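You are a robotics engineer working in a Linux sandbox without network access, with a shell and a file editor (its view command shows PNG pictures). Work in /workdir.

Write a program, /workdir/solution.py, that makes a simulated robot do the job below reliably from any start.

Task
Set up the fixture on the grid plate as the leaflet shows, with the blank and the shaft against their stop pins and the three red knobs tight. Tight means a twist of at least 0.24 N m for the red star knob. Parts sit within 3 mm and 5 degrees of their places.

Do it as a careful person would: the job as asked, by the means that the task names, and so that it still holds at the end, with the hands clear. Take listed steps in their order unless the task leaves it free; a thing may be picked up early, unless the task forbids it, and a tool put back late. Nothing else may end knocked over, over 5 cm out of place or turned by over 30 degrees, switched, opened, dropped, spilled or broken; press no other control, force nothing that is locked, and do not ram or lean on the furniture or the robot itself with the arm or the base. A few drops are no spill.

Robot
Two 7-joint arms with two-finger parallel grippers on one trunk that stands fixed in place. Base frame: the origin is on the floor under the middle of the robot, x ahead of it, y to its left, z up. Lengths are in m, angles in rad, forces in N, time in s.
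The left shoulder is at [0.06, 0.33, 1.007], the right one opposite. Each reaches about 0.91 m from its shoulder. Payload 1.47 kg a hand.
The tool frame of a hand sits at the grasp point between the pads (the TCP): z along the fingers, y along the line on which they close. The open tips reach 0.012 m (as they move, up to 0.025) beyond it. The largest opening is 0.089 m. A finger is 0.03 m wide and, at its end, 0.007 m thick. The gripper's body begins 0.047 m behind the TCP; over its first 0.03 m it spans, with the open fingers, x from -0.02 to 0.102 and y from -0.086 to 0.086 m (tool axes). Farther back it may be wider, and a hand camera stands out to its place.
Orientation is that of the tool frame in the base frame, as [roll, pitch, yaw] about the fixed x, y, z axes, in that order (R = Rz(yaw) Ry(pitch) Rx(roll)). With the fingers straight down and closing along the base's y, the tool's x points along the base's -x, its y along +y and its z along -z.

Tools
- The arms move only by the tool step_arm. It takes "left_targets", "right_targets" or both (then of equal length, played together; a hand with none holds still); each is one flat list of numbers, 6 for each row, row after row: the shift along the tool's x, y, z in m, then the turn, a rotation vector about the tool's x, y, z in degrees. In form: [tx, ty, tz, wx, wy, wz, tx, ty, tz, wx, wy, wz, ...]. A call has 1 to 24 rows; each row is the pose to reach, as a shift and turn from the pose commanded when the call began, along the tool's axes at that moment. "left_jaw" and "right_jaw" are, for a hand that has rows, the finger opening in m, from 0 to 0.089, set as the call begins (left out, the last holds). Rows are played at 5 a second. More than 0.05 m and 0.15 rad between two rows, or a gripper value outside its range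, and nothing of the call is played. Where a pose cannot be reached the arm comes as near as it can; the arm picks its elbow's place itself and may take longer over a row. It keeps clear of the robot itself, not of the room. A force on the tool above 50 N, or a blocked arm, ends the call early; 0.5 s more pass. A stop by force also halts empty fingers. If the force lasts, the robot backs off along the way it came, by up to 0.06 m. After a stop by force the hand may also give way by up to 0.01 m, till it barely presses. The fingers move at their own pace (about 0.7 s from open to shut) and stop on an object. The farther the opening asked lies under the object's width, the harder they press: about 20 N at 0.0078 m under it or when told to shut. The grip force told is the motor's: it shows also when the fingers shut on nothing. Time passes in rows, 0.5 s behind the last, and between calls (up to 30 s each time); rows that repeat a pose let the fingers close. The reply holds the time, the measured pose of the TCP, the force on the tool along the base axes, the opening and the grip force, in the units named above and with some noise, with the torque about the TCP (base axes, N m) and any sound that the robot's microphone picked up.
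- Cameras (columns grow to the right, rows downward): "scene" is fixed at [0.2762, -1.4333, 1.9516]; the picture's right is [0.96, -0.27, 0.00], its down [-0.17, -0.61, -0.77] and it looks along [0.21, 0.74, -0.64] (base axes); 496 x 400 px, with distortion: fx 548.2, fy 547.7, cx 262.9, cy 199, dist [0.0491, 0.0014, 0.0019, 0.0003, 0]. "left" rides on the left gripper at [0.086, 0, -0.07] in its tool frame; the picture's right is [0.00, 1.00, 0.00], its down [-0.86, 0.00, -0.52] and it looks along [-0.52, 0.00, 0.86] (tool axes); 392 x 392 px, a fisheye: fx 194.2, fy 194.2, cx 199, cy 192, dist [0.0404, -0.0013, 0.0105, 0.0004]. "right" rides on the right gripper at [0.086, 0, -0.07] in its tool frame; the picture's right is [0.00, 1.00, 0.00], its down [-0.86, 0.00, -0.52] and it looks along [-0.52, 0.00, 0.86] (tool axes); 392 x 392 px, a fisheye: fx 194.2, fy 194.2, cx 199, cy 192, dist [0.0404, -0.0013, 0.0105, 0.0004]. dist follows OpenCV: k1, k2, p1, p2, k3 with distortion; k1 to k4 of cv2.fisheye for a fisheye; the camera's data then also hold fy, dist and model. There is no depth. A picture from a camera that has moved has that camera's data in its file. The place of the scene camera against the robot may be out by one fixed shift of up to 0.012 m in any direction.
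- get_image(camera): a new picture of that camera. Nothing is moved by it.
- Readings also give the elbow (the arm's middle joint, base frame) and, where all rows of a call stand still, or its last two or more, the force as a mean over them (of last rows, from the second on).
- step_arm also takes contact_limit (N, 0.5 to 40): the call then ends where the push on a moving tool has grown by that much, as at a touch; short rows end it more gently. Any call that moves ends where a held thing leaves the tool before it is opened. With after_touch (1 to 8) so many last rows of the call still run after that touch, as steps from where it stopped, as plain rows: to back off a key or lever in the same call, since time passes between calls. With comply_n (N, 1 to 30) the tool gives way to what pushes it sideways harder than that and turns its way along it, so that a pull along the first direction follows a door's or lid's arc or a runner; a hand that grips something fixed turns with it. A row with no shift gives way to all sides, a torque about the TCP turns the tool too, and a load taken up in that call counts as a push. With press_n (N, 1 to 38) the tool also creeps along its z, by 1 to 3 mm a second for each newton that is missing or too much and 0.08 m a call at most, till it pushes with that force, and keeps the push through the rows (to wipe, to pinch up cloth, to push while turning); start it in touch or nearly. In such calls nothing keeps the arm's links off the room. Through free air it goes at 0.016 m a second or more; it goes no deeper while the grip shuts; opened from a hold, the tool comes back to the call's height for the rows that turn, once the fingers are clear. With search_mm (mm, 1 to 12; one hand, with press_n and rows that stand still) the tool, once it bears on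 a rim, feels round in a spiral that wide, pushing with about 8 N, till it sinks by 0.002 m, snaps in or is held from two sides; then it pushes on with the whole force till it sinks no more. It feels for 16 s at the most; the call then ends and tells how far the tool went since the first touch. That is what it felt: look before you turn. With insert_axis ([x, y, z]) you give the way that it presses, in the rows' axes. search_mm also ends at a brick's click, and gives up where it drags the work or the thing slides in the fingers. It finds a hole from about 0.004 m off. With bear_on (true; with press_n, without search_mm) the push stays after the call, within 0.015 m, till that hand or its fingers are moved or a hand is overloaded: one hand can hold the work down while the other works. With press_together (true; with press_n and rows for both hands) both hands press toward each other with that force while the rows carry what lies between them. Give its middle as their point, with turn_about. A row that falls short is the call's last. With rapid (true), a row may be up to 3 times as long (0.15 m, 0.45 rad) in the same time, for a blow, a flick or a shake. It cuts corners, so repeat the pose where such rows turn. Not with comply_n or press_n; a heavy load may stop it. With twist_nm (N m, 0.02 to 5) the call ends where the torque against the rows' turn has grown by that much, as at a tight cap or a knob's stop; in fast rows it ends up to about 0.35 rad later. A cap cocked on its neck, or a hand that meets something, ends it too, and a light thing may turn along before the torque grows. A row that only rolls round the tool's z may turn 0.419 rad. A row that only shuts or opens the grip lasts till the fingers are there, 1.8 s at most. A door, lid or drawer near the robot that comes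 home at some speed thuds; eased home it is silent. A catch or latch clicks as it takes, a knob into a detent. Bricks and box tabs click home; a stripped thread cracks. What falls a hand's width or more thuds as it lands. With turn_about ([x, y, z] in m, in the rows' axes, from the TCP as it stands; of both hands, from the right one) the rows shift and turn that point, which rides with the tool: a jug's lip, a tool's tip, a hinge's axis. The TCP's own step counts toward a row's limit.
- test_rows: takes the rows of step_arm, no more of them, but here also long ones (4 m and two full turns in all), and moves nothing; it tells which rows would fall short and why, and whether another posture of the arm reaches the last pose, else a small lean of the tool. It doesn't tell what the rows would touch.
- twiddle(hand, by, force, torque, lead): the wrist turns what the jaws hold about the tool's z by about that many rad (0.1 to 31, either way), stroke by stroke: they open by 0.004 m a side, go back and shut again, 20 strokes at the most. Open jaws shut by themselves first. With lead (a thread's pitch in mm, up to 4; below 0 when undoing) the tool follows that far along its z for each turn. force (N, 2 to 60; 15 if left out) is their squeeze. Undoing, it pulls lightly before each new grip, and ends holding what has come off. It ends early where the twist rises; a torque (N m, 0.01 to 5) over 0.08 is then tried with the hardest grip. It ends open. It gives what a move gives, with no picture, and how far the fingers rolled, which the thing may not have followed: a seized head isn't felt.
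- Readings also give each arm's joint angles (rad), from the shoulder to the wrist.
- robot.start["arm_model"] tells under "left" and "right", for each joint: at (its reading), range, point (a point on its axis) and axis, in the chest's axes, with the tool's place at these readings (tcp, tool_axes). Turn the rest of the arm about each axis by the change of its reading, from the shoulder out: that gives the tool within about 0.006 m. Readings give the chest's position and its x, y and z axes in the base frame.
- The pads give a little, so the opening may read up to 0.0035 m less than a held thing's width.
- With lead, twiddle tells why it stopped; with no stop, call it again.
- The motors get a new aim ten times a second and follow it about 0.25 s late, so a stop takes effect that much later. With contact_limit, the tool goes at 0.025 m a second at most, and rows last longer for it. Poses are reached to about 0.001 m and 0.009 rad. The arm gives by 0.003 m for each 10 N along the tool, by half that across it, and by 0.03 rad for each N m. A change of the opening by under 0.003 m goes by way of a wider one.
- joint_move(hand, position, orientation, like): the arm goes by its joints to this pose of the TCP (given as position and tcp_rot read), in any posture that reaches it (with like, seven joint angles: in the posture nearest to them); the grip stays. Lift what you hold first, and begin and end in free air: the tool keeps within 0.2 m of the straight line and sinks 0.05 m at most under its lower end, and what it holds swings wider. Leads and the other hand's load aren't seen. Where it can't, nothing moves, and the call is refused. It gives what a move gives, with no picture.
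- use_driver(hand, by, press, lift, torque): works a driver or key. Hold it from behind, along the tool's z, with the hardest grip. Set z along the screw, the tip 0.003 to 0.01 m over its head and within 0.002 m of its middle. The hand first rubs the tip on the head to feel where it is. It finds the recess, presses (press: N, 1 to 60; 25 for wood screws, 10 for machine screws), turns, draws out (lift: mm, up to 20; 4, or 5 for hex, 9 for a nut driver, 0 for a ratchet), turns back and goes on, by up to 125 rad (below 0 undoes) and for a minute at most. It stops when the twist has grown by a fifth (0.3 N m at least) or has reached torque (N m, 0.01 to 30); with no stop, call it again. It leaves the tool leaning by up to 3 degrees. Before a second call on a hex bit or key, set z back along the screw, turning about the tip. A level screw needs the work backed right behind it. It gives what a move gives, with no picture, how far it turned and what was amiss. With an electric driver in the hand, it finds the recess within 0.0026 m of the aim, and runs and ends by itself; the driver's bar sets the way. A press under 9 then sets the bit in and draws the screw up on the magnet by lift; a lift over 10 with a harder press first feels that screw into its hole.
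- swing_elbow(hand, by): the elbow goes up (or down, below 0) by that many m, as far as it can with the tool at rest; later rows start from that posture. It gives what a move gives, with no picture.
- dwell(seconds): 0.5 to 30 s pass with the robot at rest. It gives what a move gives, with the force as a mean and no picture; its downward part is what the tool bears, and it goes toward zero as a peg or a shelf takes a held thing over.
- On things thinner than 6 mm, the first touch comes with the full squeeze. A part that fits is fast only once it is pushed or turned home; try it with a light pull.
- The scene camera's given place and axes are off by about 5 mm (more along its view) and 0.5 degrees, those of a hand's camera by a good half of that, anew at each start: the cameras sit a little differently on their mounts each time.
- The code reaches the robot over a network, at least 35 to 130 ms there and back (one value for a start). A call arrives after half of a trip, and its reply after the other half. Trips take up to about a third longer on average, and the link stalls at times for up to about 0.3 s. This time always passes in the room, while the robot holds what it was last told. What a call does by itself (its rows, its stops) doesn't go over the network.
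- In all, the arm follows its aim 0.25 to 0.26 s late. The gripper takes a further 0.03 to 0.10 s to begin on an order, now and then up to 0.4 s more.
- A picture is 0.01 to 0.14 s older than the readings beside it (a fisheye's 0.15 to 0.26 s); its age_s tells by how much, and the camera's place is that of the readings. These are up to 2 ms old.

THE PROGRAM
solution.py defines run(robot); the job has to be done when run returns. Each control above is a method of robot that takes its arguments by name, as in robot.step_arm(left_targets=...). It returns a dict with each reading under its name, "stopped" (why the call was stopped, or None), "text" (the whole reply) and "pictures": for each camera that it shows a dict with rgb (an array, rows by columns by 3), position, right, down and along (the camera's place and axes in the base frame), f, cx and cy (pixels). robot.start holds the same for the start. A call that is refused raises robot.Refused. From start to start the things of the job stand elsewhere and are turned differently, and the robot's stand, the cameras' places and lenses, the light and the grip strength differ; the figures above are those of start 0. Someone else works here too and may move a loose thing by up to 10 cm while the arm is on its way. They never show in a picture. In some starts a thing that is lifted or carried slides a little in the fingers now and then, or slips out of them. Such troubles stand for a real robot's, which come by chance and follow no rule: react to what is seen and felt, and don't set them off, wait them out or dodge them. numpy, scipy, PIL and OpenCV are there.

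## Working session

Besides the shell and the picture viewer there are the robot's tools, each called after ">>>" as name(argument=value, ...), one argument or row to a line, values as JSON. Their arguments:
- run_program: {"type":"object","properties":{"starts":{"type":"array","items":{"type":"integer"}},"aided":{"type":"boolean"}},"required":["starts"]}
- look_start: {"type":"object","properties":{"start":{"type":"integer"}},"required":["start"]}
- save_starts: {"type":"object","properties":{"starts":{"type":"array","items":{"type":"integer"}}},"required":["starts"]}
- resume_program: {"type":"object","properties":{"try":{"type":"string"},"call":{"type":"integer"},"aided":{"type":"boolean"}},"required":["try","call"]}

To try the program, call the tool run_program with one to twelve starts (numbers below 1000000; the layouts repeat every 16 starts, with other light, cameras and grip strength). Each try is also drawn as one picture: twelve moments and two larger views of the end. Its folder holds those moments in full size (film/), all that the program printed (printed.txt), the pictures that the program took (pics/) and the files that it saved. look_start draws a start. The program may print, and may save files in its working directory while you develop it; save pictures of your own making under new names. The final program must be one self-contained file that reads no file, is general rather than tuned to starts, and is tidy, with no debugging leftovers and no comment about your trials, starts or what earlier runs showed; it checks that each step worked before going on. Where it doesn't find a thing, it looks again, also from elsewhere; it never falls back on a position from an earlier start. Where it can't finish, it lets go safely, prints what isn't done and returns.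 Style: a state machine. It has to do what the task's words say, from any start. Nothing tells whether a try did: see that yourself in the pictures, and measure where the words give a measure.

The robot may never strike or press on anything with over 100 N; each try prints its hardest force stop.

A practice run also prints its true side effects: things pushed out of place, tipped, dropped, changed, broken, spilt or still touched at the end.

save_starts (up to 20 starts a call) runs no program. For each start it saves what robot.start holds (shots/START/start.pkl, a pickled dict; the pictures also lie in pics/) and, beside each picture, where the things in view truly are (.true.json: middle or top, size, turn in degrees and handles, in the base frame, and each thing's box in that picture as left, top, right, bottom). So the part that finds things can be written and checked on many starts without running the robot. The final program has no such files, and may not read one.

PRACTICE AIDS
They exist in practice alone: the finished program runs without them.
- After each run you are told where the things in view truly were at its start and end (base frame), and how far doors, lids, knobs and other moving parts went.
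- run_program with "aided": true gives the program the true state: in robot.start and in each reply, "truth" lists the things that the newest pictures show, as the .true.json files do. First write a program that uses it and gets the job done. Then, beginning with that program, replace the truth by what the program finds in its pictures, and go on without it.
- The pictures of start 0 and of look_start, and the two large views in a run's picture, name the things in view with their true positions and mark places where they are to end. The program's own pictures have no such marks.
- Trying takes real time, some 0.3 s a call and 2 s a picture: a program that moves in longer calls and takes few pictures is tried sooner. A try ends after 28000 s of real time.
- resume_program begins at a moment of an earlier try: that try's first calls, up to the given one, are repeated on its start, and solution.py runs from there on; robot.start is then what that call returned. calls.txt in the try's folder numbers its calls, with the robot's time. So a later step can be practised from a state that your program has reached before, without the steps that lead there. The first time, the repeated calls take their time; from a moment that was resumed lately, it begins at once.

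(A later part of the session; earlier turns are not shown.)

```bash
cd /workdir && cat src/a_head.py src/b_view.py src/c_plate.py
```

```text
import contextlib
import functools
import itertools

import cv2
import numpy as np
from scipy.optimize import least_squares
from scipy.spatial.distance import cdist
from scipy.spatial.transform import Rotation

UP = np.array([0.0, 0.0, 1.0])
FLIP = np.diag([1.0, -1.0, -1.0])

# The leaflet's plan. Holes are (row, column) from the plate's middle: rows count away from
# the robot, columns to its left.
PITCH = 0.030
PAD_HOLES = [(1, 3), (0, 2), (-1, 3)]
PIN_HOLES = [(3, -1), (2, 2), (1, 4), (-1, 4)]
POST_HOLES = [(3, 3), (0, -3), (-3, 3)]
VEE_HOLES = [(1, 0), (1, -2), (-1, 0), (-1, -2)]
STUDS = [(2, 3), (0, -2), (-2, 3)]
RINGS = {'red': PAD_HOLES, 'blue': PIN_HOLES, 'yellow': POST_HOLES}
PLUGS = [(i, j) for i in range(-3, 4) for j in range(-4, 5)
         if (i, j) not in PAD_HOLES + PIN_HOLES + POST_HOLES + VEE_HOLES + STUDS]


def unit(v):
    v = np.asarray(v, float)
    return v / np.maximum(np.linalg.norm(v, axis=-1, keepdims=True), 1e-12)


def turn(rotvec):
    return Rotation.from_rotvec(rotvec).as_matrix()


def yawed(degrees):
    return turn(np.radians(degrees) * UP)


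def wrap(degrees, period=360.0):
    return (degrees + period / 2) % period - period / 2


class Pose:
    """A rigid frame: origin p and axes R (as columns)."""

    def __init__(self, p=(0, 0, 0), R=None):
        self.p = np.array(p, float)
        self.R = np.eye(3) if R is None else np.array(R, float)

    def __mul__(self, other):
        return Pose(self.p + self.R @ other.p, self.R @ other.R)

    def __call__(self, points):
        return np.asarray(points, float) @ self.R.T + self.p

    def inv(self):
        return Pose(-self.R.T @ self.p, self.R.T)

    def shifted(self, by):
        return Pose(self.p + by, self.R)

    def turned(self, rotvec, about=None):
        R = turn(rotvec)
        about = self.p if about is None else about
        return Pose(about + R @ (self.p - about), R @ self.R)

    @property
    def yaw(self):
        return np.degrees(np.arctan2(self.R[1, 0], self.R[0, 0]))

    @property
    def tilt(self):
        return np.degrees(np.arccos(np.clip(self.R[2, 2], -1, 1)))


def flat(x, y, z, yaw=0.0):
    return Pose((x, y, z), yawed(yaw))


def hole(ij, z=0.0):
    return np.array([ij[0] * PITCH, ij[1] * PITCH, z])


# ---------------------------------------------------------------- pictures

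def tip_depth(opening):
    """How far the fingertips stand beyond the TCP: they swing on links as they close."""
    sine = (0.03547 - (0.089 - opening) / 2) / 0.055
    return 0.055 * np.sqrt(1 - sine ** 2) - 0.030


def box_corners(low, high):
    return np.array([[x, y, z] for x in (low[0], high[0]) for y in (low[1], high[1])
                     for z in (low[2], high[2])])


def sample(image, uv):
    """Bilinear samples of an image at pixel positions of any shape."""
    shape = uv.shape[:-1]
    uv = uv.reshape(-1, 2).astype(np.float32)
    count = len(uv)
    uv = np.pad(uv, ((0, -count % 512 or 512 * (count == 0)), (0, 0))).reshape(-1, 512, 2)
    out = cv2.remap(image, uv[..., 0], uv[..., 1], cv2.INTER_LINEAR, borderMode=cv2.BORDER_REPLICATE)
    return out.reshape(-1, *image.shape[2:])[:count].reshape(*shape, *image.shape[2:])


def camera_pose(picture):
    axes = np.column_stack([picture['right'], picture['down'], picture['along']])
    return Pose(picture['position'], Rotation.from_matrix(axes).as_matrix())


class View:
    """A picture with its lens and place. For a hand camera it knows what the gripper hides."""

    def __init__(self, picture, tool=None, mount=None, opening=0.089):
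        self.focal = np.array([picture['f'], picture.get('fy', picture['f'])])
        self.centre = np.array([picture['cx'], picture['cy']])
        self.dist = np.array(picture['dist'], float)
        self.fisheye = picture['model'] == 'fisheye'
        self.tool, self.opening = tool, opening
        self.camera = camera_pose(picture) if tool is None else tool * mount
        rgb = picture['rgb'].astype(np.float32)
        self.clear = self._clear_mask(rgb.shape[:2])
        self.rgb = self._balanced(rgb)
        self.soft = cv2.GaussianBlur(np.sqrt(self.rgb + 0.05), (0, 0), 0.6)

    def _clear_mask(self, shape):
        mask = np.zeros(shape, np.uint8)
        mask[2:-2, 2:-2] = 1
        if self.tool is None:
            return mask
        v, u = np.indices(shape)
        mask[np.hypot(u - self.centre[0], v - self.centre[1]) > 1.10 * self.focal[0]] = 0
        mask[int(self.centre[1] + 0.60 * self.focal[1]):] = 0
        half, tip = self.opening / 2, tip_depth(self.opening)
        for side in (-1, 1):
            for low, high in (((-0.016, half - 0.0005, tip - 0.040), (0.016, half + 0.010, tip + 0.001)),
                              ((-0.018, half, -0.060), (0.018, half + 0.024, tip - 0.036)),
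                              ((-0.018, half, -0.060), (0.018, 0.090, tip - 0.050))):
                corners = box_corners(low, high) * [1, side, 1]
                hull = cv2.convexHull(np.round(self.project(self.tool(corners))).astype(np.int32))
                cv2.fillConvexPoly(mask, hull, 0)
        return cv2.erode(mask, np.ones((3, 3), np.uint8))

    def _balanced(self, rgb):
        """The picture scaled so that its commonest colour, the grey of the bench, is (1, 1, 1)."""
        pixels = rgb[self.clear > 0][::3] + 2.0
        tint = np.log(pixels[:, [0, 2]] / pixels[:, [1]])
        counts, a, b = np.histogram2d(*tint.T, bins=60, range=[(-0.7, 0.5), (-0.5, 0.7)])
        i, j = np.unravel_index(cv2.GaussianBlur(counts, (0, 0), 1.5).argmax(), counts.shape)
        grey = np.linalg.norm(tint - [a[i] + 0.01, b[j] + 0.01], axis=1) < 0.08
        return ((rgb + 2.0) / np.median(pixels[grey], axis=0)).astype(np.float32)

    def project(self, points, camera=None):
        camera = camera or self.camera
        x, y, z = np.moveaxis((np.asarray(points) - camera.p) @ camera.R, -1, 0)
        k = self.dist
        if self.fisheye:
            r = np.maximum(np.hypot(x, y), 1e-9)
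            theta = np.arctan2(r, z)
            t2 = np.minimum(theta, 1.6) ** 2
            scale = theta * (1 + t2 * (k[0] + t2 * (k[1] + t2 * (k[2] + t2 * k[3])))) / r
        else:
            z = np.maximum(z, 1e-3)
            r2 = (x * x + y * y) / (z * z)
            scale = (1 + r2 * (k[0] + r2 * k[1])) / z
        return np.stack([x * scale, y * scale], -1) * self.focal + self.centre

    def sees(self, uv):
        pixel = np.clip(np.round(uv).astype(int), 0, np.array(self.clear.shape[::-1]) - 1)
        return self.clear[pixel[..., 1], pixel[..., 0]] > 0

    def from_above(self, x, y, z):
        """The picture laid onto the level z over the grid x, y; and where that is in view."""
        grid = np.stack([*np.meshgrid(x, y, indexing='ij'), np.full((len(x), len(y)), z)], -1)
        uv = self.project(grid)
        return sample(self.rgb, uv), self.sees(uv)


def colourfulness(rgb, colour):
    """How strongly balanced pixels show a colour, from 0 to 1."""
    r, g, b = np.moveaxis(np.log(rgb + 0.12), -1, 0)
    tint = np.abs(r - g) + np.abs(g - b)
    if colour == 'red':
        strength = (r - np.maximum(g, b)) - np.maximum(g - b - 0.1, 0)
    elif colour == 'blue':
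        strength = b - np.maximum(r, g)
    elif colour == 'yellow':
        strength = np.minimum(r, g) - b - np.maximum(r - g - 0.15, 0) - 0.1
    elif colour == 'black':
        strength = np.minimum(1.3 * (0.1 - g), 1.0 - 2 * tint)
    else:
        strength = np.minimum(0.9 - 2.5 * tint, 0.6 + g)
    return np.clip(strength / 0.45, 0, 1)


def circle(centre, radius, count):
    """Points and tangents of a level circle."""
    angle = (np.arange(count) + 0.5) * 2 * np.pi / count
    radial = np.column_stack([np.cos(angle), np.sin(angle), 0 * angle])
    return np.asarray(centre) + radius * radial, np.cross(UP, radial)


def find_edges(view, points, tangents, reach):
    """For points on a model's outline: the picture's edge within `reach` pixels across it.

    Returns the edge's pixel, the direction across it, and a weight (0 where there is none).
    """
    uv = view.project(points)
    along = unit(view.project(points + 2e-4 * tangents) - uv)
    across = along[:, ::-1] * [1, -1]
    steps = np.arange(-reach - 1.0, reach + 1.01, 0.5)
    spots = uv[:, None] + steps[:, None] * across[:, None]
    profile = sum(sample(view.soft, spots + s * along[:, None]) for s in (-0.8, 0, 0.8)) / 3
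    slope = np.sqrt(np.mean((profile[:, 2:] - profile[:, :-2]) ** 2, -1))
    steps = steps[1:-1]
    peak = (slope[:, 1:-1] >= slope[:, :-2]) & (slope[:, 1:-1] > slope[:, 2:])
    merit = peak * np.sqrt(slope[:, 1:-1]) * np.exp(-0.5 * (steps[1:-1] / reach) ** 2)
    best, rows = merit.argmax(1) + 1, np.arange(len(uv))
    before, here, after = (slope[rows, best + k] for k in (-1, 0, 1))
    offset = steps[best] + 0.25 * np.clip((after - before) / np.maximum(2 * here - before - after, 1e-6), -1, 1)
    found = uv + offset[:, None] * across
    weight = np.clip((here - 0.012) / 0.03, 0, 1) * peak.any(1) * view.sees(uv) * view.sees(found)
    return found, across, weight


# ---------------------------------------------------------------- the plate and the cameras

BENCH_GUESS = 0.74
PLATE_THICKNESS = 0.022
PLATE_HALF = np.array([0.114, 0.144])
PLUG_RADIUS, RING_RADIUS = 0.0055, 0.009


def spot_plate(view):
    """The plate's rough pose from the pattern of its coloured rings, or None."""
    cell, level = 0.002, BENCH_GUESS + PLATE_THICKNESS
    x, y = np.arange(0.35, 1.1, cell), np.arange(-0.6, 0.6, cell)
    rgb, seen = view.from_above(x, y, level)
    evidence = {}
    for colour in RINGS:
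        paint = colourfulness(rgb, colour) * seen
        spots = cv2.GaussianBlur(paint, (0, 0), 2.5) - 1.5 * cv2.GaussianBlur(paint, (0, 0), 8)
        evidence[colour] = np.clip(spots, 0, 0.12) / 0.12
    best = (0.0, None)
    for yaw in np.arange(-30, 30.1, 2.0):
        score = 0
        for colour, holes in RINGS.items():
            for ij in holes:
                dx, dy, _ = yawed(yaw) @ hole(ij) / cell
                score = score + cv2.warpAffine(evidence[colour], np.float32([[1, 0, -dy], [0, 1, -dx]]), (len(y), len(x)))
        score = cv2.GaussianBlur(score, (0, 0), 1)
        i, j = np.unravel_index(score.argmax(), score.shape)
        if score[i, j] > best[0]:
            best = (score[i, j], flat(x[i], y[j], level, yaw))
    return best[1] if best[0] > 4.0 else None


def plate_marks():
    """Outlines of the plate's rings and plugs, in its own frame."""
    rings = [circle(hole(ij), RING_RADIUS, 24) for holes in RINGS.values() for ij in holes]
    plugs = [circle(hole(ij), PLUG_RADIUS, 12) for ij in PLUGS]
    return (np.vstack(part) for part in zip(*rings, *plugs))


def calibrate(views, plate, mounts):
    """Fits the plate's pose and the hand cameras' mounts to pictures of the plate.

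    views maps each hand to its pictures. Returns the plate, the mounts and the misfit in pixels.
    """
    points, tangents = plate_marks()
    hands = list(views)

    def unpack(x):
        fitted = {h: mounts[h] * Pose(x[4 + 6 * k:7 + 6 * k], turn(x[7 + 6 * k:10 + 6 * k])) for k, h in enumerate(hands)}
        return plate.turned(x[3] * UP).shifted(x[:3]), fitted

    x = np.zeros(4 + 6 * len(hands))
    spread = np.r_[0.02, 0.02, 0.02, 0.1, np.tile([0.003] * 3 + [0.006] * 3, len(hands))]
    for reach in (6, 4, 2.5, 1.5, 1.5):
        pose, fitted = unpack(x)
        matches = []
        for hand in hands:
            for view in views[hand]:
                view.camera = view.tool * fitted[hand]
                found, across, weight = find_edges(view, pose(points), tangents @ pose.R.T, reach)
                keep = weight > 0.2
                matches.append((hand, view, points[keep], found[keep], across[keep], weight[keep]))

        def misfit(x):
            pose, fitted = unpack(x)
            return np.concatenate([w * np.sum((view.project(pose(p), view.tool * fitted[h]) - uv) * n, 1)
                                   for h, view, p, uv, n, w in matches] + [x / spread])

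        result = least_squares(misfit, x, loss='cauchy', f_scale=reach / 3, x_scale=spread)
        x = result.x
    return (*unpack(x), np.median(np.abs(result.fun)))
```

```bash
cd /workdir && cat src/d_parts.py
```

```text
# ---------------------------------------------------------------- the parts

PEG_LENGTH, PEG_RADIUS = 0.012, 0.005
STUD_HEIGHT, STUD_RADIUS = 0.068, 0.004
CLAMP_LEVEL = 0.048
RACK_THICKNESS = 0.020
CRADLE_LEVEL = 0.008
EDGE_SPACING = 0.002
X, Y = np.eye(3)[:2]


def grid(x, y, z, spacing):
    """Points that fill a box given by three ranges, any of which may be a single value."""
    axes = [np.linspace(min(r), max(r), int(np.ceil(np.ptp(r) / spacing)) + 1) for r in (x, y, z)]
    return np.stack(np.meshgrid(*axes), -1).reshape(-1, 3)


class Shape:
    """A rigid thing as it shows in pictures: edges (each between two faces), round barrels, and paint."""

    def __init__(self):
        self.edges = np.zeros((0, 4, 3))
        self.barrels, self.paints = [], []
        self.eave = None

    def _add(self, points, tangents, face_a, face_b):
        rows = np.stack(np.broadcast_arrays(points, tangents, face_a, face_b), 1)
        self.edges = np.vstack([self.edges, rows])
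        return self

    def line(self, a, b, face_a, face_b):
        a, b = np.asarray(a, float), np.asarray(b, float)
        count = max(2, int(np.linalg.norm(b - a) / EDGE_SPACING))
        share = (np.arange(count)[:, None] + 0.5) / count
        return self._add(a + share * (b - a), unit(b - a), unit(face_a), unit(face_b))

    def prism(self, profile, half, axes):
        """A counter-clockwise profile in the first two of the axes, drawn out along the third."""
        axes = np.array(axes, float)
        corners = np.array(profile) @ axes[:2]
        sides = [np.array([q[1] - p[1], p[0] - q[0]]) @ axes[:2] for p, q in zip(profile, profile[1:] + profile[:1])]
        for k, corner in enumerate(corners):
            self.line(corner - half * axes[2], corner + half * axes[2], sides[k - 1], sides[k])
            for end in (axes[2], -axes[2]):
                self.line(corner + half * end, corners[(k + 1) % len(corners)] + half * end, sides[k], end)
        return self

    def box(self, half_x, half_y, height):
        return self.prism([(-half_x, 0), (half_x, 0), (half_x, height), (-half_x, height)], half_y, [X, UP, Y])

    def ring(self, radius, z, cap=0, bore=False, frame=Pose()):
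        """A circle round the frame's z: the rim of a cap (+1 top, -1 bottom), a bore, or a painted line."""
        points, tangents = circle((0, 0, z), radius, max(16, int(2 * np.pi * radius / EDGE_SPACING)))
        outward = np.cross(tangents, UP) @ frame.R.T
        face = cap * frame.R[:, 2] if cap else outward
        return self._add(frame(points), tangents @ frame.R.T, face if bore else outward, face)

    def cylinder(self, radius, low, high, frame=Pose(), top=True):
        self.barrels.append((frame, radius, low, high))
        self.ring(radius, low, cap=-1, frame=frame)
        return self.ring(radius, high, cap=1, frame=frame) if top else self

    def overhang(self, z, half_x, half_y):
        """The underside of the body, which hides from above what stands out below it."""
        self.eave = (z, half_x, half_y)
        return self

    def paint(self, colour, points, normals=None):
        """Points that show in a colour: on a face with these normals, or, without any, from all sides."""
        self.paints.append((colour, points, None if normals is None else np.broadcast_to(normals, points.shape)))
        return self

    def paint_band(self, colour, radius, z):
        points, tangents = circle((0, 0, z), radius, 24)
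        return self.paint(colour, points, np.cross(tangents, UP))

    def paint_cap(self, colour, radius, z, cap):
        return self.paint(colour, circle((0, 0, z), radius, 16)[0], cap * UP)

    def surface(self):
        """Points on the edges and the barrels."""
        hoops = [frame(circle(z * UP, radius, 18)[0]) for frame, radius, low, high in self.barrels
                 for z in np.arange(low, high, 0.004)]
        return np.vstack([self.edges[:, 0], *hoops])

    def _exposed(self, points, eye):
        if self.eave is None or eye[2] <= self.eave[0]:
            return np.ones(len(points), bool)
        z, *half = self.eave
        crossing = points + (eye - points) * ((z - points[:, [2]]) / (eye[2] - points[:, [2]] + 1e-9))
        return (points[:, 2] > z - 1e-6) | (np.sum((crossing[:, :2] / half) ** 2, 1) > 1.1)

    def outline(self, pose, eye):
        """Points and tangents (base frame) of the edges that face the eye."""
        eye = pose.inv()(eye)
        sight = unit(eye - self.edges[:, 0])
        facing = np.maximum(np.sum(sight * self.edges[:, 2], 1), np.sum(sight * self.edges[:, 3], 1)) > 0.05
        points, tangents = [self.edges[facing, 0]], [self.edges[facing, 1]]
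        for frame, radius, low, high in self.barrels:
            x, y, _ = frame.inv()(eye)
            if np.hypot(x, y) > 1.5 * radius:
                z = np.arange(low + EDGE_SPACING / 2, high, EDGE_SPACING)
                for angle in np.arctan2(y, x) + np.array([-1, 1]) * np.arccos(radius / np.hypot(x, y)):
                    points.append(frame(np.outer(z, UP) + radius * np.array([np.cos(angle), np.sin(angle), 0])))
                    tangents.append(np.tile(frame.R[:, 2], (len(z), 1)))
        points, tangents = np.vstack(points), np.vstack(tangents)
        keep = self._exposed(points, eye)
        return pose(points[keep]), tangents[keep] @ pose.R.T

    def patches(self, pose, eye):
        """The painted points (base frame) that face the eye: (colour, points)."""
        eye = pose.inv()(eye)
        for colour, points, normals in self.paints:
            keep = self._exposed(points, eye)
            if normals is not None:
                keep &= np.sum(unit(eye - points) * normals, 1) > 0.45
            if keep.any():
                yield colour, pose(points[keep])


class Kind:
    """A kind of part, lying one way. Its origin is in the middle of the face that it stands on.

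    low and high bound its body; period is the turn about z after which it looks the same (0: any).
    """

    def __init__(self, name, shape, low, high, period, pegs=(), frame=Pose(), upright=None):
        self.name, self.shape, self.period, self.frame = name, shape, period, frame
        self.low, self.high = np.array(low), np.array(high)
        self.middle = (self.low + self.high)[2] / 2
        self.pegs = pegs
        for peg in pegs:
            shape.cylinder(PEG_RADIUS, -PEG_LENGTH, 0, Pose(peg), top=False).overhang(0, *self.high[:2])
        self.points = frame(shape.surface())
        self.upright, self.fallen = upright or self, []

    def may_fall(self, *ways, middle=None):
        """Adds ways to lie: (side that is down, side ahead, period).

        The side ahead is the one to roll it onto next, on the way to standing upright.
        """
        self.middle = middle or self.middle
        for down, ahead, period in ways:
            R = np.array([ahead, np.cross(ahead, down), -down])
            middle, points = R @ (self.middle * UP), self.points @ R.T
            frame = Pose(-np.r_[middle[:2], points[:, 2].min()], R)
            points = frame(self.points)
            fallen = Kind(self.name, self.shape, points.min(0), points.max(0), period, frame=frame, upright=self)
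            fallen.middle = frame(self.middle * UP)[2]
            self.fallen.append(fallen)
        return self

    def outline(self, pose, eye):
        return self.shape.outline(pose * self.frame, eye)

    def patches(self, pose, eye):
        return self.shape.patches(pose * self.frame, eye)


ON_SIDE, ON_HEAD = (X, -UP, 360), (UP, X, 0)


def banded(name, radius, height, metal, colour, band):
    shape = Shape().cylinder(radius, 0, height - 0.0015, top=False).ring(radius - 0.0003, height - 0.0015, cap=1)
    shape.ring(radius, band[0]).ring(radius, band[1]).paint_band(colour, radius, np.mean(band))
    shape.paint_cap(metal, 0.5 * radius, height, 1).paint_cap(metal, 0.8 * radius, 0, -1)
    if band[0] > 0.010:
        shape.paint_band(metal, radius, band[0] / 2)
    kind = Kind(name, shape, (-radius, -radius, 0), (radius, radius, height), 0, [(0, 0, 0)])
    return kind.may_fall(ON_SIDE, ON_HEAD)


PAD = banded('rest pad', 0.012, 0.012, 'black', 'red', (0.003, 0.009))
PIN = banded('stop pin', 0.008, 0.028, 'grey', 'blue', (0.0208, 0.025))
POST = banded('heel post', 0.009, 0.048, 'black', 'yellow', (0.036, 0.043))
VEE = Kind('vee block',
           Shape().prism([(-0.038, 0), (0.038, 0), (0.038, 0.0275), (0.016, 0.0275), (0, 0.012), (-0.016, 0.0275),
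                          (-0.038, 0.0275)], 0.010, [Y, UP, X])
           .paint('black', grid((-0.007, 0.007), (-0.034, 0.034), (0.004, 0.009), 0.005)),
           (-0.010, -0.038, 0), (0.010, 0.038, 0.028), 180, [(0, -PITCH, 0), (0, PITCH, 0)]
           ).may_fall(ON_SIDE, (UP, X, 180), (Y, -UP, 360))
BLANK = Kind('blank', Shape().box(0.050, 0.028, 0.036).paint('grey', grid((-0.046, 0.046), (-0.024, 0.024), (0.018,), 0.008)),
             (-0.050, -0.028, 0), (0.050, 0.028, 0.036), 180).may_fall((Y, X, 180), (X, -UP, 180))
SHAFT = Kind('shaft', Shape().cylinder(0.015, -0.070, 0.070, Pose(0.015 * UP, turn(np.pi / 2 * Y)))
             .paint('grey', grid((-0.066, 0.066), (-0.008, 0.008), (0.015,), 0.008)),
             (-0.070, -0.015, 0), (0.070, 0.015, 0.030), 180)
STRAP = Kind('strap clamp',
             Shape().prism([(-0.040, 0), (0.036, 0), (0.036, 0.005), (0.016, 0.012), (-0.040, 0.012)], 0.012, [X, UP, Y])
             .ring(0.004, 0.012, cap=1, bore=True).ring(0.004, 0, cap=-1, bore=True)
             .line((0.016, -0.012, 0), (0.016, 0.012, 0), -UP, -UP)
             .paint('grey', grid((-0.036, 0.032), (-0.008, 0.008), (0.003,), 0.016)),
             (-0.040, -0.012, 0), (0.036, 0.012, 0.012), 360
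             ).may_fall((UP, -X, 360), (-X, -UP, 360), (Y, -X, 360), (-Y, -X, 360))
KNOB = Kind('star knob',
            Shape().cylinder(0.0172, 0.008, 0.021).cylinder(0.009, 0, 0.008, top=False).overhang(0.008, 0.017, 0.017)
            .ring(0.004, 0.022, cap=1, bore=True).ring(0.004, 0, cap=-1, bore=True)
            .paint_band('red', 0.016, 0.015).paint_cap('red', 0.007, 0.022, 1).paint_cap('red', 0.013, 0.008, -1)
            .paint_band('yellow', 0.009, 0.003).paint_cap('yellow', 0.0065, 0, -1),
            (-0.018, -0.018, 0), (0.018, 0.018, 0.022), 0).may_fall(ON_SIDE, ON_HEAD, middle=0.015)


def block(name, half_x, half_y, height):
    return Kind(name, Shape().box(half_x, half_y, height), (-half_x, -half_y, 0), (half_x, half_y, height), 180)


RACK = block('rack', 0.082, 0.1237, RACK_THICKNESS)
CRADLE = block('cradle', 0.080, 0.025, 0.012)
PLATE = block('plate', *PLATE_HALF, PLATE_THICKNESS)
PLATE_CLAMP = block('plate clamp', 0.014, 0.014, 0.030)
BENCH = Kind('bench', Shape(), (-1, -1, -0.02), (1, 1, 0), 180)
STUD = Kind('stud', Shape(), (-STUD_RADIUS, -STUD_RADIUS, 0), (STUD_RADIUS, STUD_RADIUS, STUD_HEIGHT), 0)
FLOORS = (BENCH, PLATE, RACK, CRADLE)
RACK_SLOTS = ([(PAD, (-0.0582, y)) for y in (0.102, 0.051, 0.0)] + [(PIN, (-0.0582, y)) for y in (-0.051, -0.102)]
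              + [(PIN, (0.0, y)) for y in (0.102, 0.051)] + [(POST, (0.0, y)) for y in (0.0, -0.051, -0.102)]
              + [(VEE, (0.0595, y)) for y in (0.060, -0.060)])


class Thing:
    """A part, or something in the way, where it was last seen."""

    def __init__(self, kind, pose):
        self.kind, self.pose = kind, pose
        self.centre = pose(kind.middle * UP)
        self.corners = pose(box_corners(kind.low, kind.high))
        self.top = self.corners[:, 2].max()

    def gap(self, points):
        """How far points are from the thing and the space under it (negative inside)."""
        low, high = self.kind.low, self.kind.high
        local = self.pose.inv()(points)
        rounding = 0.0 if self.kind.period else high[0]
        outside = np.abs(local[:, :2] - (low + high)[:2] / 2) - (high - low)[:2] / 2 + rounding
        beside = np.hypot(*np.maximum(outside, 0).T) + np.minimum(outside.max(1), 0) - rounding
        above = local[:, 2] - high[2]
        return np.hypot(np.maximum(beside, 0), np.maximum(above, 0)) + np.minimum(np.maximum(beside, above), 0)


# ---------------------------------------------------------------- finding parts in pictures

SLIDE = np.eye(6)[[0, 1]]
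SLIDE_AND_TURN = np.eye(6)[[0, 1, 5]]
ALL_WAYS = np.eye(6)


def distinct(view, points, tangents):
    """Which outline points a picture can tell apart: of edges that run together in it, the nearest."""
    uv = view.project(points)
    along = unit(view.project(points + 2e-4 * tangents) - uv)
    depth = np.linalg.norm(points - view.camera.p, axis=1)
    together = (cdist(uv, uv) < 2.8) & (np.abs(along @ along.T) > 0.8)
    return ~np.any(together & (depth[:, None] - depth > 0.0025), 1)


def fit(kind, pose, views, freedoms=None, reaches=(4, 2.5, 1.5, 1.5), floor=-np.inf):
    """Moves the pose along the freedoms (rows: shift, turn) till its outline lies on the pictures' edges.

    Edges under the level `floor` are left out. Returns the pose and the share of its outline that
    the pictures bear out.
    """
    if freedoms is None:
        freedoms = SLIDE_AND_TURN if kind.period else SLIDE
    support = 0.0
    for reach in reaches:
        slopes, offsets, weights, shown = [], [], [], 0
        for view in views:
            points, tangents = kind.outline(pose, view.camera.p)
            keep = view.sees(view.project(points)) & (points[:, 2] > floor + 0.001)
            points, tangents = points[keep], tangents[keep]
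            if not len(points):
                continue
            keep = distinct(view, points, tangents)
            points, tangents = points[keep], tangents[keep]
            found, across, weight = find_edges(view, points, tangents, reach)
            uv = view.project(points)
            moved = [points + 1e-4 * (f[:3] + np.cross(f[3:], points - pose.p)) for f in freedoms]
            slopes.append(np.column_stack([np.sum((view.project(m) - uv) * across, 1) / 1e-4 for m in moved]))
            offsets.append(np.sum((found - uv) * across, 1))
            weights.append(weight)
            shown += len(points)
        if shown < 12:
            return pose, 0.0
        slopes, offsets, weights = np.vstack(slopes), np.concatenate(offsets), np.concatenate(weights)
        stiffness = np.diag([0.3 / 0.003 ** 2 if np.any(f[:3]) else 0.3 / 0.1 ** 2 for f in freedoms])
        step = np.zeros(len(freedoms))
        for _ in range(6):
            w = weights / (1 + ((offsets - slopes @ step) / (reach / 3)) ** 2)
            step = np.linalg.solve((slopes.T * w) @ slopes + stiffness, (slopes.T * w) @ offsets)
        twist = step @ freedoms
        pose = pose.turned(twist[3:]).shifted(twist[:3])
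        support = np.sum(weights * (np.abs(offsets - slopes @ step) < 1.0)) / shown
    return pose, support


def likeness(kind, pose, views):
    """How well the pictures show a kind's colours at a pose, from 0 to 1; each colour counts alike."""
    shares = {}
    for view in views:
        for colour, points in kind.patches(pose, view.camera.p):
            uv = view.project(points)
            shares.setdefault(colour, []).extend(colourfulness(sample(view.rgb, uv[view.sees(uv)]), colour))
    means = [np.mean(values) for values in shares.values() if len(values) > 2]
    return np.mean(means) if means else 0.0


class Chart:
    """Some pictures laid onto one level: their edges, with the direction as a doubled angle, and their colours."""

    CELL = 0.0015

    def __init__(self, views, level, low, high, colours):
        self.x, self.y = (np.arange(a, b, self.CELL) for a, b in zip(low, high))
        total, count = 0, 0
        for view in views:
            rgb, seen = view.from_above(self.x, self.y, level)
            soft = cv2.GaussianBlur(np.sqrt(rgb + 0.05), (0, 0), 0.7)
            dx, dy = (cv2.Sobel(soft, cv2.CV_32F, *order) / 8 for order in ((0, 1), (1, 0)))
            xx, xy, yy = (np.mean(a * b, -1) for a, b in ((dx, dx), (dx, dy), (dy, dy)))
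            edges = np.dstack([xx - yy, 2 * xy]) / (xx + yy + 0.012 ** 2)[..., None]
            seen = cv2.erode(seen.astype(np.uint8), np.ones((5, 5), np.uint8))[..., None]
            total = total + np.dstack([edges, *(colourfulness(rgb, colour) for colour in colours)]) * seen
            count = count + seen
        self.layers = cv2.split((total / np.maximum(count, 1)).astype(np.float32))

    def match(self, layer, points, weights):
        """For each place of the chart, the weighted mean of a layer at points relative to that place."""
        size = int(np.abs(points[:, :2]).max() / self.CELL) + 2
        kernel = np.zeros((2 * size + 1, 2 * size + 1), np.float32)
        np.add.at(kernel, tuple((np.round(points[:, :2] / self.CELL).astype(int) + size).T), weights / len(points))
        return cv2.filter2D(self.layers[layer], -1, kernel, borderType=cv2.BORDER_CONSTANT)


def hunt(kind, level, views, low, high, count):
    """The likeliest poses of a kind that stands on a level within a rectangle: (score, pose)."""
    points, tangents = kind.outline(Pose(), 5 * UP)
    keep = (np.abs(tangents[:, 2]) < 0.8) & (points[:, 2] > np.median(points[:, 2]) - 0.009)
    points, tangents = points[keep], tangents[keep]
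    patches = list(kind.patches(Pose(), 5 * UP))
    margin = np.abs(points[:, :2]).max()
    chart = Chart(views, level + np.median(points[:, 2]), np.array(low[:2]) - margin, np.array(high[:2]) + margin,
                  [colour for colour, _ in patches])
    x, y = np.meshgrid(chart.x, chart.y, indexing='ij')
    best, best_yaw = np.full(x.shape, -1.0), np.zeros(x.shape)
    for yaw in np.arange(0, kind.period or 1, np.clip(np.degrees(0.0035 / margin), 2, 10)):
        R = yawed(yaw).T
        tx, ty = unit((tangents @ R)[:, :2]).T
        score = chart.match(0, points @ R, ty * ty - tx * tx) + chart.match(1, points @ R, -2 * tx * ty)
        if patches:
            paint = np.mean([chart.match(2 + k, spots @ R, 1.0) for k, (_, spots) in enumerate(patches)], 0)
            score = 0.65 * score + 0.35 * paint
        best_yaw[score > best] = yaw
        best = np.maximum(best, score)
    best[(x < low[0]) | (x > high[0]) | (y < low[1]) | (y > high[1])] = -1
    found = []
    while len(found) < count and best.max() > 0:
        at = np.unravel_index(best.argmax(), best.shape)
        found.append((best[at], flat(x[at], y[at], level, best_yaw[at])))
        best[np.hypot(x - x[at], y - y[at]) < 0.012] = -1
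    return found


def implausibility(thing, things):
    """A loss of merit for a thing that would hang in the air or reach into other things."""
    points = thing.pose(thing.kind.points)
    body = points[(thing.pose * thing.kind.frame).inv()(points)[:, 2] > -1e-6]
    hanging = min(other.gap(points).min() for other in things) - CRADLE_LEVEL * (thing.kind is SHAFT)
    sunk = -min(other.gap(body).min() for other in things if other.kind not in (VEE, CRADLE))
    return 25 * np.clip(max(hanging, sunk) - 0.003, 0, 0.005)


def appraise(thing, views, things, freedoms=None, reaches=(4, 2.5, 1.5, 1.5)):
    """A thing fitted to the pictures, with a merit that is near 1 if it is really there: (merit, Thing)."""
    pose, support = fit(thing.kind, thing.pose, views, freedoms, reaches)
    thing = Thing(thing.kind, pose)
    thing.note = (support, likeness(thing.kind, pose, views), implausibility(thing, things))  #D
    return 0.6 * support + 0.4 * likeness(thing.kind, pose, views) - implausibility(thing, things), thing


def best_first(rated):
    return sorted(rated, key=lambda item: -item[0])


def rests(kind, floor):
    """The ways and levels in which a kind may come to rest on a floor."""
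    if kind.pegs:
        yield kind, floor.top + PEG_LENGTH
    if kind is SHAFT and floor.kind is BENCH:
        yield kind, floor.top + CRADLE_LEVEL
    if not kind.pegs or floor.kind in (PLATE, RACK):
        yield kind, floor.top
    for way in kind.fallen:
        yield way, floor.top


def seek(kind, views, low, high, things, likely=(), fallen=True):
    """Where within a rectangle, apart from the known things, a part of a kind may be and how it lies.

    The likely things are tried as well. Returns (merit, Thing) for places that differ, best first.
    """
    solid = [other for other in things if other.kind is kind or other.kind not in FLOORS + (STUD, VEE)]

    def is_new(thing):
        return all(other.gap(thing.centre[None])[0] > (0.002 if other.kind is kind else -0.002) for other in solid)

    guesses = list(likely)
    for floor in (thing for thing in things if thing.kind in FLOORS + (BLANK,)):
        a = np.maximum(low[:2], floor.corners.min(0)[:2] - 0.01)
        b = np.minimum(high[:2], floor.corners.max(0)[:2] + 0.01)
        for way, level in rests(kind, floor):
            if np.all(a < b) and (fallen or way is kind):
                guesses += list(filter(is_new, (Thing(way, pose) for _, pose in hunt(way, level, views, a, b, 12))))[:5]
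    rated = []
    for _, guess in best_first(appraise(guess, views, things, reaches=(4, 2)) for guess in guesses)[:7]:
        turns = [yaw for yaw in (0, -2, 2, 180) if abs(yaw) < max(guess.kind.period, 1)]
        merit, level = best_first(appraise(Thing(guess.kind, guess.pose * flat(0, 0, 0, yaw)), views, things)
                                  for yaw in turns)[0]
        rated.append((merit, level))
        if fallen:
            merit, leaning = appraise(level, views, things, ALL_WAYS, (5, 4, 3, 2.5, 1.5, 1.5))
            rated.append((merit - 0.05, leaning))
    seek.rated = best_first(rated)  #D
    found = []
    for merit, thing in best_first(rated):
        if is_new(thing) and all(other.gap(thing.centre[None])[0] > 0.002 for _, other in found):
            found.append((merit, thing))
    return found
```

```bash
cd /workdir && cat src/e_arm.py src/f_plan.py
```

```text
# ---------------------------------------------------------------- the arms

class Trouble(Exception):
    """A step did not go as meant."""


def lean(yaw, tilt, roll=0.0):
    """Tool axes with the fingers tilted from straight down toward the heading yaw (degrees).

    The hand camera is then on the far, raised side.
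    """
    return Rotation.from_euler('ZYX', [yaw, -tilt, roll], degrees=True).as_matrix() @ FLIP


def lean_of(R):
    yaw, pitch, roll = Rotation.from_matrix(R @ FLIP).as_euler('ZYX', degrees=True)
    return np.array([yaw, -pitch, roll])


def angle_between(a, b):
    return np.degrees(Rotation.from_matrix(a.R @ b.R.T).magnitude())


def floats(values):
    return [float(v) for v in values]


class Arm:
    """One arm with its gripper and camera."""

    def __init__(self, robot, name):
        self.robot, self.name = robot, name
        self.side = 1 if name == 'left' else -1
        self.reading = robot.start
        self.shoulder = np.array(robot.start['chest position']) + robot.start['arm_model'][name]['point'][0]
        self.home = Pose(self.shoulder + [0.55, 0.20 * self.side, -0.02], lean(10 * self.side, 12))
        self.given_mount = self.mount = None
        self.snags = []

    def read(self, what):
        return self.reading[f'{self.name}_{what}']

    @property
    def pose(self):
        return Pose(self.read('position'), Rotation.from_euler('xyz', self.read('tcp_rot')).as_matrix())

    @property
    def opening(self):
        return self.read('opening')

    @property
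    def force(self):
        return np.array(self.read('wrist_force'))

    @property
    def torque(self):
        return np.array(self.read('ft_torque'))

    def play(self, poses, jaw=None, **options):
        """One step_arm call through the poses. Returns why it was stopped, or None."""
        rows = [self.pose.inv() * pose for pose in poses]
        options[f'{self.name}_targets'] = floats(np.concatenate(
            [np.r_[row.p, Rotation.from_matrix(row.R).as_rotvec(degrees=True)] for row in rows]))
        if jaw is not None:
            options[f'{self.name}_jaw'] = float(np.clip(jaw, 0, 0.089))
        self.reading = self.robot.step_arm(**options)
        if 'left the tool' in (self.reading['stopped'] or ''):
            raise Trouble('it slipped out of the fingers')
        return self.reading['stopped']

    def path(self, goals, step):
        """Rows along straight lines through the goals, easing in and out of each."""
        poses, start = [], self.pose
        for goal in goals:
            a, b = lean_of(start.R), lean_of(goal.R)
            size = max(np.linalg.norm(goal.p - start.p) / step, np.abs(b - a).sum() / 8, 1e-6)
            shares = np.ones(int(np.ceil(size)) + (size > 1.5))
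            if size > 1.5:
                shares[[0, -1]] = 0.5
            poses += [Pose(start.p + t * (goal.p - start.p), lean(*(a + t * (b - a))))
                      for t in np.cumsum(shares) / shares.sum()]
            start = goal
        return poses

    def follow(self, goals, step=0.04, jaw=None, rest=2, **options):
        """Moves through the goals. Returns why it was stopped, or None."""
        poses = self.path(goals, step)
        poses += poses[-1:] * rest
        while len(poses) > 24:
            stopped = self.play(poses[:21] + poses[20:21], jaw, **options)
            if stopped or not self.is_at(poses[20], 0.008):
                return stopped or 'fell short'
            poses = poses[21:]
        return self.play(poses, jaw, **options)

    def is_at(self, goal, tolerance):
        return np.linalg.norm(self.pose.p - goal.p) < tolerance and angle_between(self.pose, goal) < 3

    def go(self, *goals, tolerance=0.004, **options):
        """Moves through free air."""
        stopped = self.follow(goals, **options)
        if not stopped and not self.is_at(goals[-1], tolerance - 0.001):
            stopped = self.follow(goals[-1:], **options)
        if stopped or not self.is_at(goals[-1], tolerance):
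            raise Trouble(f'the {self.name} arm did not get through: {stopped or "out of reach"}')

    def trim(self, goal):
        """Takes out the last fraction of a millimetre, by the tool's own readings."""
        for _ in range(3):
            error = np.linalg.norm(self.pose.p - goal.p)
            askew = angle_between(self.pose, goal) > 0.6
            if error < 0.0003 and not askew:
                break
            self.go(goal if askew else Pose(goal.p, self.pose.R))

    def feel(self, shift, limit, step=0.004):
        """Moves by the shift, or till the push has grown by the limit. True if it met something."""
        return bool(self.follow([self.pose.shifted(shift)], step, contact_limit=limit))

    def search(self, force, width):
        """Presses straight down and feels round for a hole."""
        return self.play([self.pose] * 3, press_n=force, search_mm=width, insert_axis=floats(self.pose.R.T @ -UP))

    def nudge(self, degrees, axis):
        """Turns on by a little about an upright axis. Returns the twist about it that the hand then meets."""
        self.play([self.pose.turned(np.radians(degrees) * UP, axis)])
        return -np.sign(degrees) * (self.torque + np.cross(self.pose.p - axis, self.force))[2]

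    def grip(self, opening):
        self.play([self.pose] * 2, jaw=opening)

    def is_wound(self):
        """True if the arm has drifted into a posture in which a rolling joint may soon meet its end."""
        return np.any(np.abs(self.read('joint angles'))[[0, 2, 4, 6]] > [1.6, 1.6, 2.2, 2.7])

    def unfold(self):
        """Goes home by the joints, into the elbow-up posture with the wrist in the middle of its range."""
        self.reading = self.robot.joint_move(hand=self.name, position=floats(self.home.p),
                                             orientation=floats(Rotation.from_matrix(self.home.R).as_euler('xyz')),
                                             like=[-0.35 * self.side, 0.3, 0.0, 1.7, 0.0, 1.1, -0.15 * self.side])

    def wait(self, seconds=0.5):
        self.reading = self.robot.dwell(seconds=seconds)

    def look(self):
        """A picture from the hand's camera; the arm should have come to rest."""
        picture = self.robot.get_image(camera=self.name)['pictures'][self.name]
        if self.mount is None:
            self.given_mount = self.mount = self.pose.inv() * camera_pose(picture)
        return View(picture, camera_pose(picture) * self.given_mount.inv(), self.mount, self.opening)


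# ---------------------------------------------------------------- choosing grasps

WRIST_BACK, WRIST_OFFSET = 0.247, 0.076
EASY_REACH, FULL_REACH = 0.604, 0.642
FINGER_HALF_WIDTH = 0.015
JAW_GAP = 0.005
HOVER = 0.050
AMPLE_ROOM = 0.008
SWEEP_STEP = 7.5
TILTS = (0, 8, 15, 20, 25, 30, 35, 40, 45)
STEEP_TILT = 66

# For each kind: the hand's headings on it, the width between the fingers, and the heights on
# the part for the fingers' lowest corner, best first.
GRIPS = {PAD: ((0,), 0.024, (0.002,)),
         PIN: ((0,), 0.016, (0.006, 0.014)),
         POST: ((0,), 0.018, (0.018, 0.028)),
         VEE: ((0,), 0.076, (0.004, 0.010)),
         BLANK: ((0,), 0.056, (0.008, 0.014)),
         SHAFT: ((0,), 0.030, (0.006,)),
         STRAP: ((0, 180), 0.024, (0.002,)),
         KNOB: ((0,), 0.035, (0.005,))}


@functools.lru_cache(maxsize=None)
def hand_points(opening):
    """Points on the surface of the gripper and the wrist, in the tool frame."""
    half, tip, wide = opening / 2, tip_depth(opening), FINGER_HALF_WIDTH
    parts = []
    for back in (0.0, 0.004, *np.arange(0.007, tip + 0.047, 0.004)):
        outer = half + np.interp(back, [0.0069, 0.007, 0.041, 0.045, 0.057, 0.065],
                                 [0.007, 0.0125, 0.0125, 0.018, 0.032, 0.042])
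        parts += [grid((-wide, wide), (y,), (tip - back,), 0.004) for y in (half, outer)]
        parts += [grid((x,), (half, outer), (tip - back,), 0.004) for x in (-wide, wide)]
    span = max(half + 0.042, 0.060)
    parts += [grid((-0.020, 0.020), (0, span), (-0.047,), 0.005), grid((0.020, 0.102), (0, 0.050), (-0.047,), 0.008),
              grid((-0.020,), (0, span), (-0.077, -0.047), 0.006), grid((-0.042,), (0, 0.050), (-0.160, -0.077), 0.010),
              grid((-0.060,), (0, 0.110), (-0.300, -0.180), 0.015)]
    points = np.vstack(parts)
    return np.vstack([points, points * [1, -1, 1]])


def crowding(tool, opening, things):
    """0 where the gripper has ample room, rising to infinity where it would touch one of the things."""
    points = tool(hand_points(round(opening, 3)))
    room = AMPLE_ROOM
    for thing in things:
        near = points[points[:, 2] < thing.top + room]
        if len(near) and room >= 0.0005:
            gap = thing.gap(near).min()
            room = min(room, gap * 5 if thing.kind in FLOORS else gap)
    return np.inf if room < 0.0005 else 4 * (1 - room / AMPLE_ROOM) ** 2


def stretch(arm, tool):
    """The distance from shoulder to wrist that a pose of the tool needs."""
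    flange = tool.inv()(arm.shoulder) + [0, 0, WRIST_BACK]
    return np.hypot(flange[2], np.hypot(*flange[:2]) - WRIST_OFFSET)


def bearing(arm, point):
    dx, dy, _ = point - arm.shoulder
    return np.degrees(np.arctan2(dy, dx))


def strain(arm, tool):
    """0 for a pose that the arm takes with ease, rising to infinity for one it cannot take.

    A steep hand has to point well across the arm, or the wrist would pass its dead point.
    Poses near one where the fingers have met something before cost more.
    """
    heading, tilt, _ = lean_of(tool.R)
    length = max(stretch(arm, tool), stretch(arm, tool.shifted(0.08 * UP)))
    swing = abs(heading - bearing(arm, tool.p))
    if length > FULL_REACH or swing > 135 or tilt > STEEP_TILT - 8 and not 40 < swing < 100:
        return np.inf
    snags = sum(np.linalg.norm(tool.p - snag.p) < 0.015 and angle_between(tool, snag) < 25 for snag in arm.snags)
    return 3 * (max(length - EASY_REACH, 0) / (FULL_REACH - EASY_REACH)) ** 2 + (swing / 120) ** 2 + 2 * snags


def within_reach(arm, tool, reach=FULL_REACH):
    """The pose, drawn back toward the shoulder as far as the arm needs."""
    back = unit((arm.shoulder - tool.p) * [1, 1, 0])
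    while stretch(arm, tool) > reach:
        tool = tool.shifted(0.002 * back)
    return tool


class Grasp:
    """A way to hold a kind: the tool's pose in the part's frame, set by the fingers' lowest corner."""

    def __init__(self, kind, heading, tilt, corner, width, gap=JAW_GAP):
        self.kind, self.tilt, self.width = kind, tilt, width
        self.open, self.loose = min(width + 2 * gap, 0.089), width + JAW_GAP
        R = lean(heading, tilt)
        self.tool = Pose(yawed(heading) @ corner - R @ [-FINGER_HALF_WIDTH, 0, tip_depth(width)], R)

    def cost(self, arm, pose, opening, things, limit=np.inf):
        """How awkward it is to hold the part at a pose and to have the fingers open there."""
        tool = pose * self.tool
        cost = strain(arm, tool)
        if cost < limit:
            cost += max(crowding(tool, width, things) for width in (self.width, opening))
        return cost

    def best_stance(self, arm, pose, opening, things):
        """Of the poses that look the same as this one, the best for the hand: (cost, pose)."""
        best = (np.inf, pose)
        for yaw in np.arange(0, 360, self.kind.period or 10):
            stance = pose * flat(0, 0, 0, yaw)
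            cost = self.cost(arm, stance, opening, things, best[0])
            if cost < best[0]:
                best = (cost, stance)
        return best

    def sweep(self, arm, seat, things):
        """The knob's poses, clockwise, through which the hand can turn it in one stroke."""
        middle = bearing(arm, seat.p)
        stances = [flat(*seat.p, middle + yaw) for yaw in SWEEP_STEP * np.arange(11, -12, -1)]
        free = [strain(arm, s * self.tool) + crowding(s * self.tool, self.open, things) < np.inf for s in stances]
        runs = [[s for s, _ in run] for ok, run in itertools.groupby(zip(stances, free), lambda pair: pair[1]) if ok]
        return max(runs, key=len, default=[])


def setback(tilt):
    """How far behind a part's middle the fingers' lowest corner goes."""
    return max(FINGER_HALF_WIDTH * (1 - tilt / 45), 0.005)


def grasps(kind):
    """The ways to hold an upright part for fitting it, each with a cost for how good a hold it is."""
    headings, width, heights = GRIPS[kind]
    for heading, tilt, (rank, height) in itertools.product(headings, TILTS, enumerate(heights)):
        yield 0.4 * rank + 0.5 * (tilt / 45) ** 2, Grasp(kind, heading, tilt, [-setback(tilt), 0, height], width)


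def closing_on(kind, heading, tilt, corner, gap):
    """The grasp of fingers that close on whatever of a part lies between them, or None if it is no sound hold."""
    x, y, z = (kind.points @ yawed(heading) - corner).T
    along, up = lean(0, tilt)[[0, 2], 0]
    across, back = x * along + z * up, z * along - x * up
    inside = np.min([across, 2 * FINGER_HALF_WIDTH - across, back], 0)
    between, firm = y[inside > 0], y[inside > 0.002]
    if len(firm) and 0.010 < np.ptp(between) < min(np.ptp(firm) + 0.001, 0.080):
        middle = (between.min() + between.max()) / 2
        return Grasp(kind, heading, tilt, corner + middle * Y, np.ptp(between), gap)


@functools.lru_cache(maxsize=None)
def makeshift_grasps(kind):
    """The ways to take hold of a part wherever it has come to lie, cheapest first: (cost, Grasp)."""
    heights = np.maximum([kind.middle - 0.010, kind.middle - 0.005, kind.high[2] - 0.008], 0.0015)
    options = []
    for heading, tilt, (rank, height), shift, gap in itertools.product(
            np.arange(0, kind.period or 90, 90), (0, 15, 25, 35, 45, 55), enumerate(np.unique(heights.round(4))),
            (0, -0.008, 0.008, -0.018, 0.018), (JAW_GAP, 0.003)):
        grasp = closing_on(kind, heading, tilt, np.array([shift - setback(tilt), 0, height]), gap)
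        if grasp and (kind.period or abs(shift) < 0.01):
            options.append((0.8 * rank + 0.5 * (tilt / 45) ** 2 + 100 * abs(shift) + 10 * grasp.width
                            + (gap < JAW_GAP), grasp))
    return sorted(options, key=lambda option: option[0])


@functools.lru_cache(maxsize=None)
def rolling_grasp(kind):
    """The steep grasp with which the hand can roll a fallen part forward by a quarter turn."""
    R = lean(0, STEEP_TILT)
    x, _, z = kind.middle * UP + R @ [-FINGER_HALF_WIDTH, 0, 0.008]
    x = min(x, kind.high[0] - 0.0015 - 2 * FINGER_HALF_WIDTH * R[0, 0])
    return closing_on(kind, 0, STEEP_TILT, np.array([x, 0, max(z, 0.002)]), JAW_GAP)


class Move:
    """A plan to bring a thing somewhere: the arm, the grasp, and the part's pose at both ends."""

    def __init__(self, cost=np.inf, arm=None, grasp=None, thing=None, start=None, end=None):
        self.cost, self.arm, self.grasp, self.thing, self.start, self.end = cost, arm, grasp, thing, start, end


def plan_fitting(arms, sources, place, things):
    """The best Move that brings one of the upright things to the place."""
    best = Move()
    for arm, (cost, grasp) in itertools.product(arms, grasps(sources[0].kind)):
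        if cost >= best.cost:
            continue
        if grasp.kind is KNOB:
            sweep = grasp.sweep(arm, place, things)
            place_cost, end = (20 / len(sweep), sweep[0]) if len(sweep) > 8 else (np.inf, None)
        else:
            place_cost, end = grasp.best_stance(arm, place, grasp.loose, [t for t in things if t not in sources])
        for thing in sources:
            if cost + place_cost < best.cost:
                pick_cost, start = grasp.best_stance(arm, thing.pose, grasp.open, [t for t in things if t is not thing])
                if cost + place_cost + pick_cost < best.cost:
                    best = Move(cost + place_cost + pick_cost, arm, grasp, thing, start, end)
    return best


def resting_places(kind, R, spots, things):
    """Poses in which a part, turned by R and then any way round, would rest on one of the spots: (cost, pose)."""
    points = kind.points @ R.T
    rest = Pose(-np.r_[(R @ (kind.middle * UP))[:2], points[:, 2].min()], R)
    places = []
    for (rank, spot), yaw in itertools.product(enumerate(spots), range(0, 360, 15)):
        pose = flat(*spot, yaw) * rest
        room = min(thing.gap(pose(kind.points[::3])).min() for thing in things if thing.kind is not BENCH)
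        if room > 0.008:
            places.append((0.2 * rank + max(1 - room / 0.025, 0), pose))
    return places


def best_place(arm, grasp, places, things):
    """Of places with a cost of their own, the best to set a held part down at: (cost, pose)."""
    best = (np.inf, None)
    for cost, pose in places:
        cost += grasp.cost(arm, pose, grasp.loose, things, best[0] - cost)
        if cost < best[0]:
            best = (cost, pose)
    return best


def plan_shift(arms, thing, options, places, things):
    """The best Move that takes a thing, by one of the grasps, to one of the places."""
    best, places = Move(), sorted(places, key=lambda place: place[0])
    for (cost, grasp), arm in itertools.product(options, arms):
        if not places or cost + places[0][0] >= best.cost:
            break
        pick_cost, start = grasp.best_stance(arm, thing.pose, grasp.open, things)
        if cost + pick_cost + places[0][0] < best.cost:
            place_cost, end = best_place(arm, grasp, places, things)
            if cost + pick_cost + place_cost < best.cost:
                best = Move(cost + pick_cost + place_cost, arm, grasp, thing, start, end)
    return best


def plan_roll(arms, thing, spots, things):
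    """The best Move that rolls a fallen thing a quarter turn nearer to upright."""
    places = resting_places(thing.kind, turn(np.pi / 2 * Y), spots, things)
    return plan_shift(arms, thing, [(0.0, rolling_grasp(thing.kind))], places, things)


def plan_fetch(arms, thing, places, things):
    """The best Move that takes a thing to where it can be dealt with: a fallen one to where it can be rolled."""
    if thing.kind is not thing.kind.upright:
        roll = rolling_grasp(thing.kind)
        places = [(cost + min(8, *(roll.cost(arm, pose, roll.open, things) for arm in arms)), pose)
                  for cost, pose in places]
    return plan_shift(arms, thing, makeshift_grasps(thing.kind), places, things)
```

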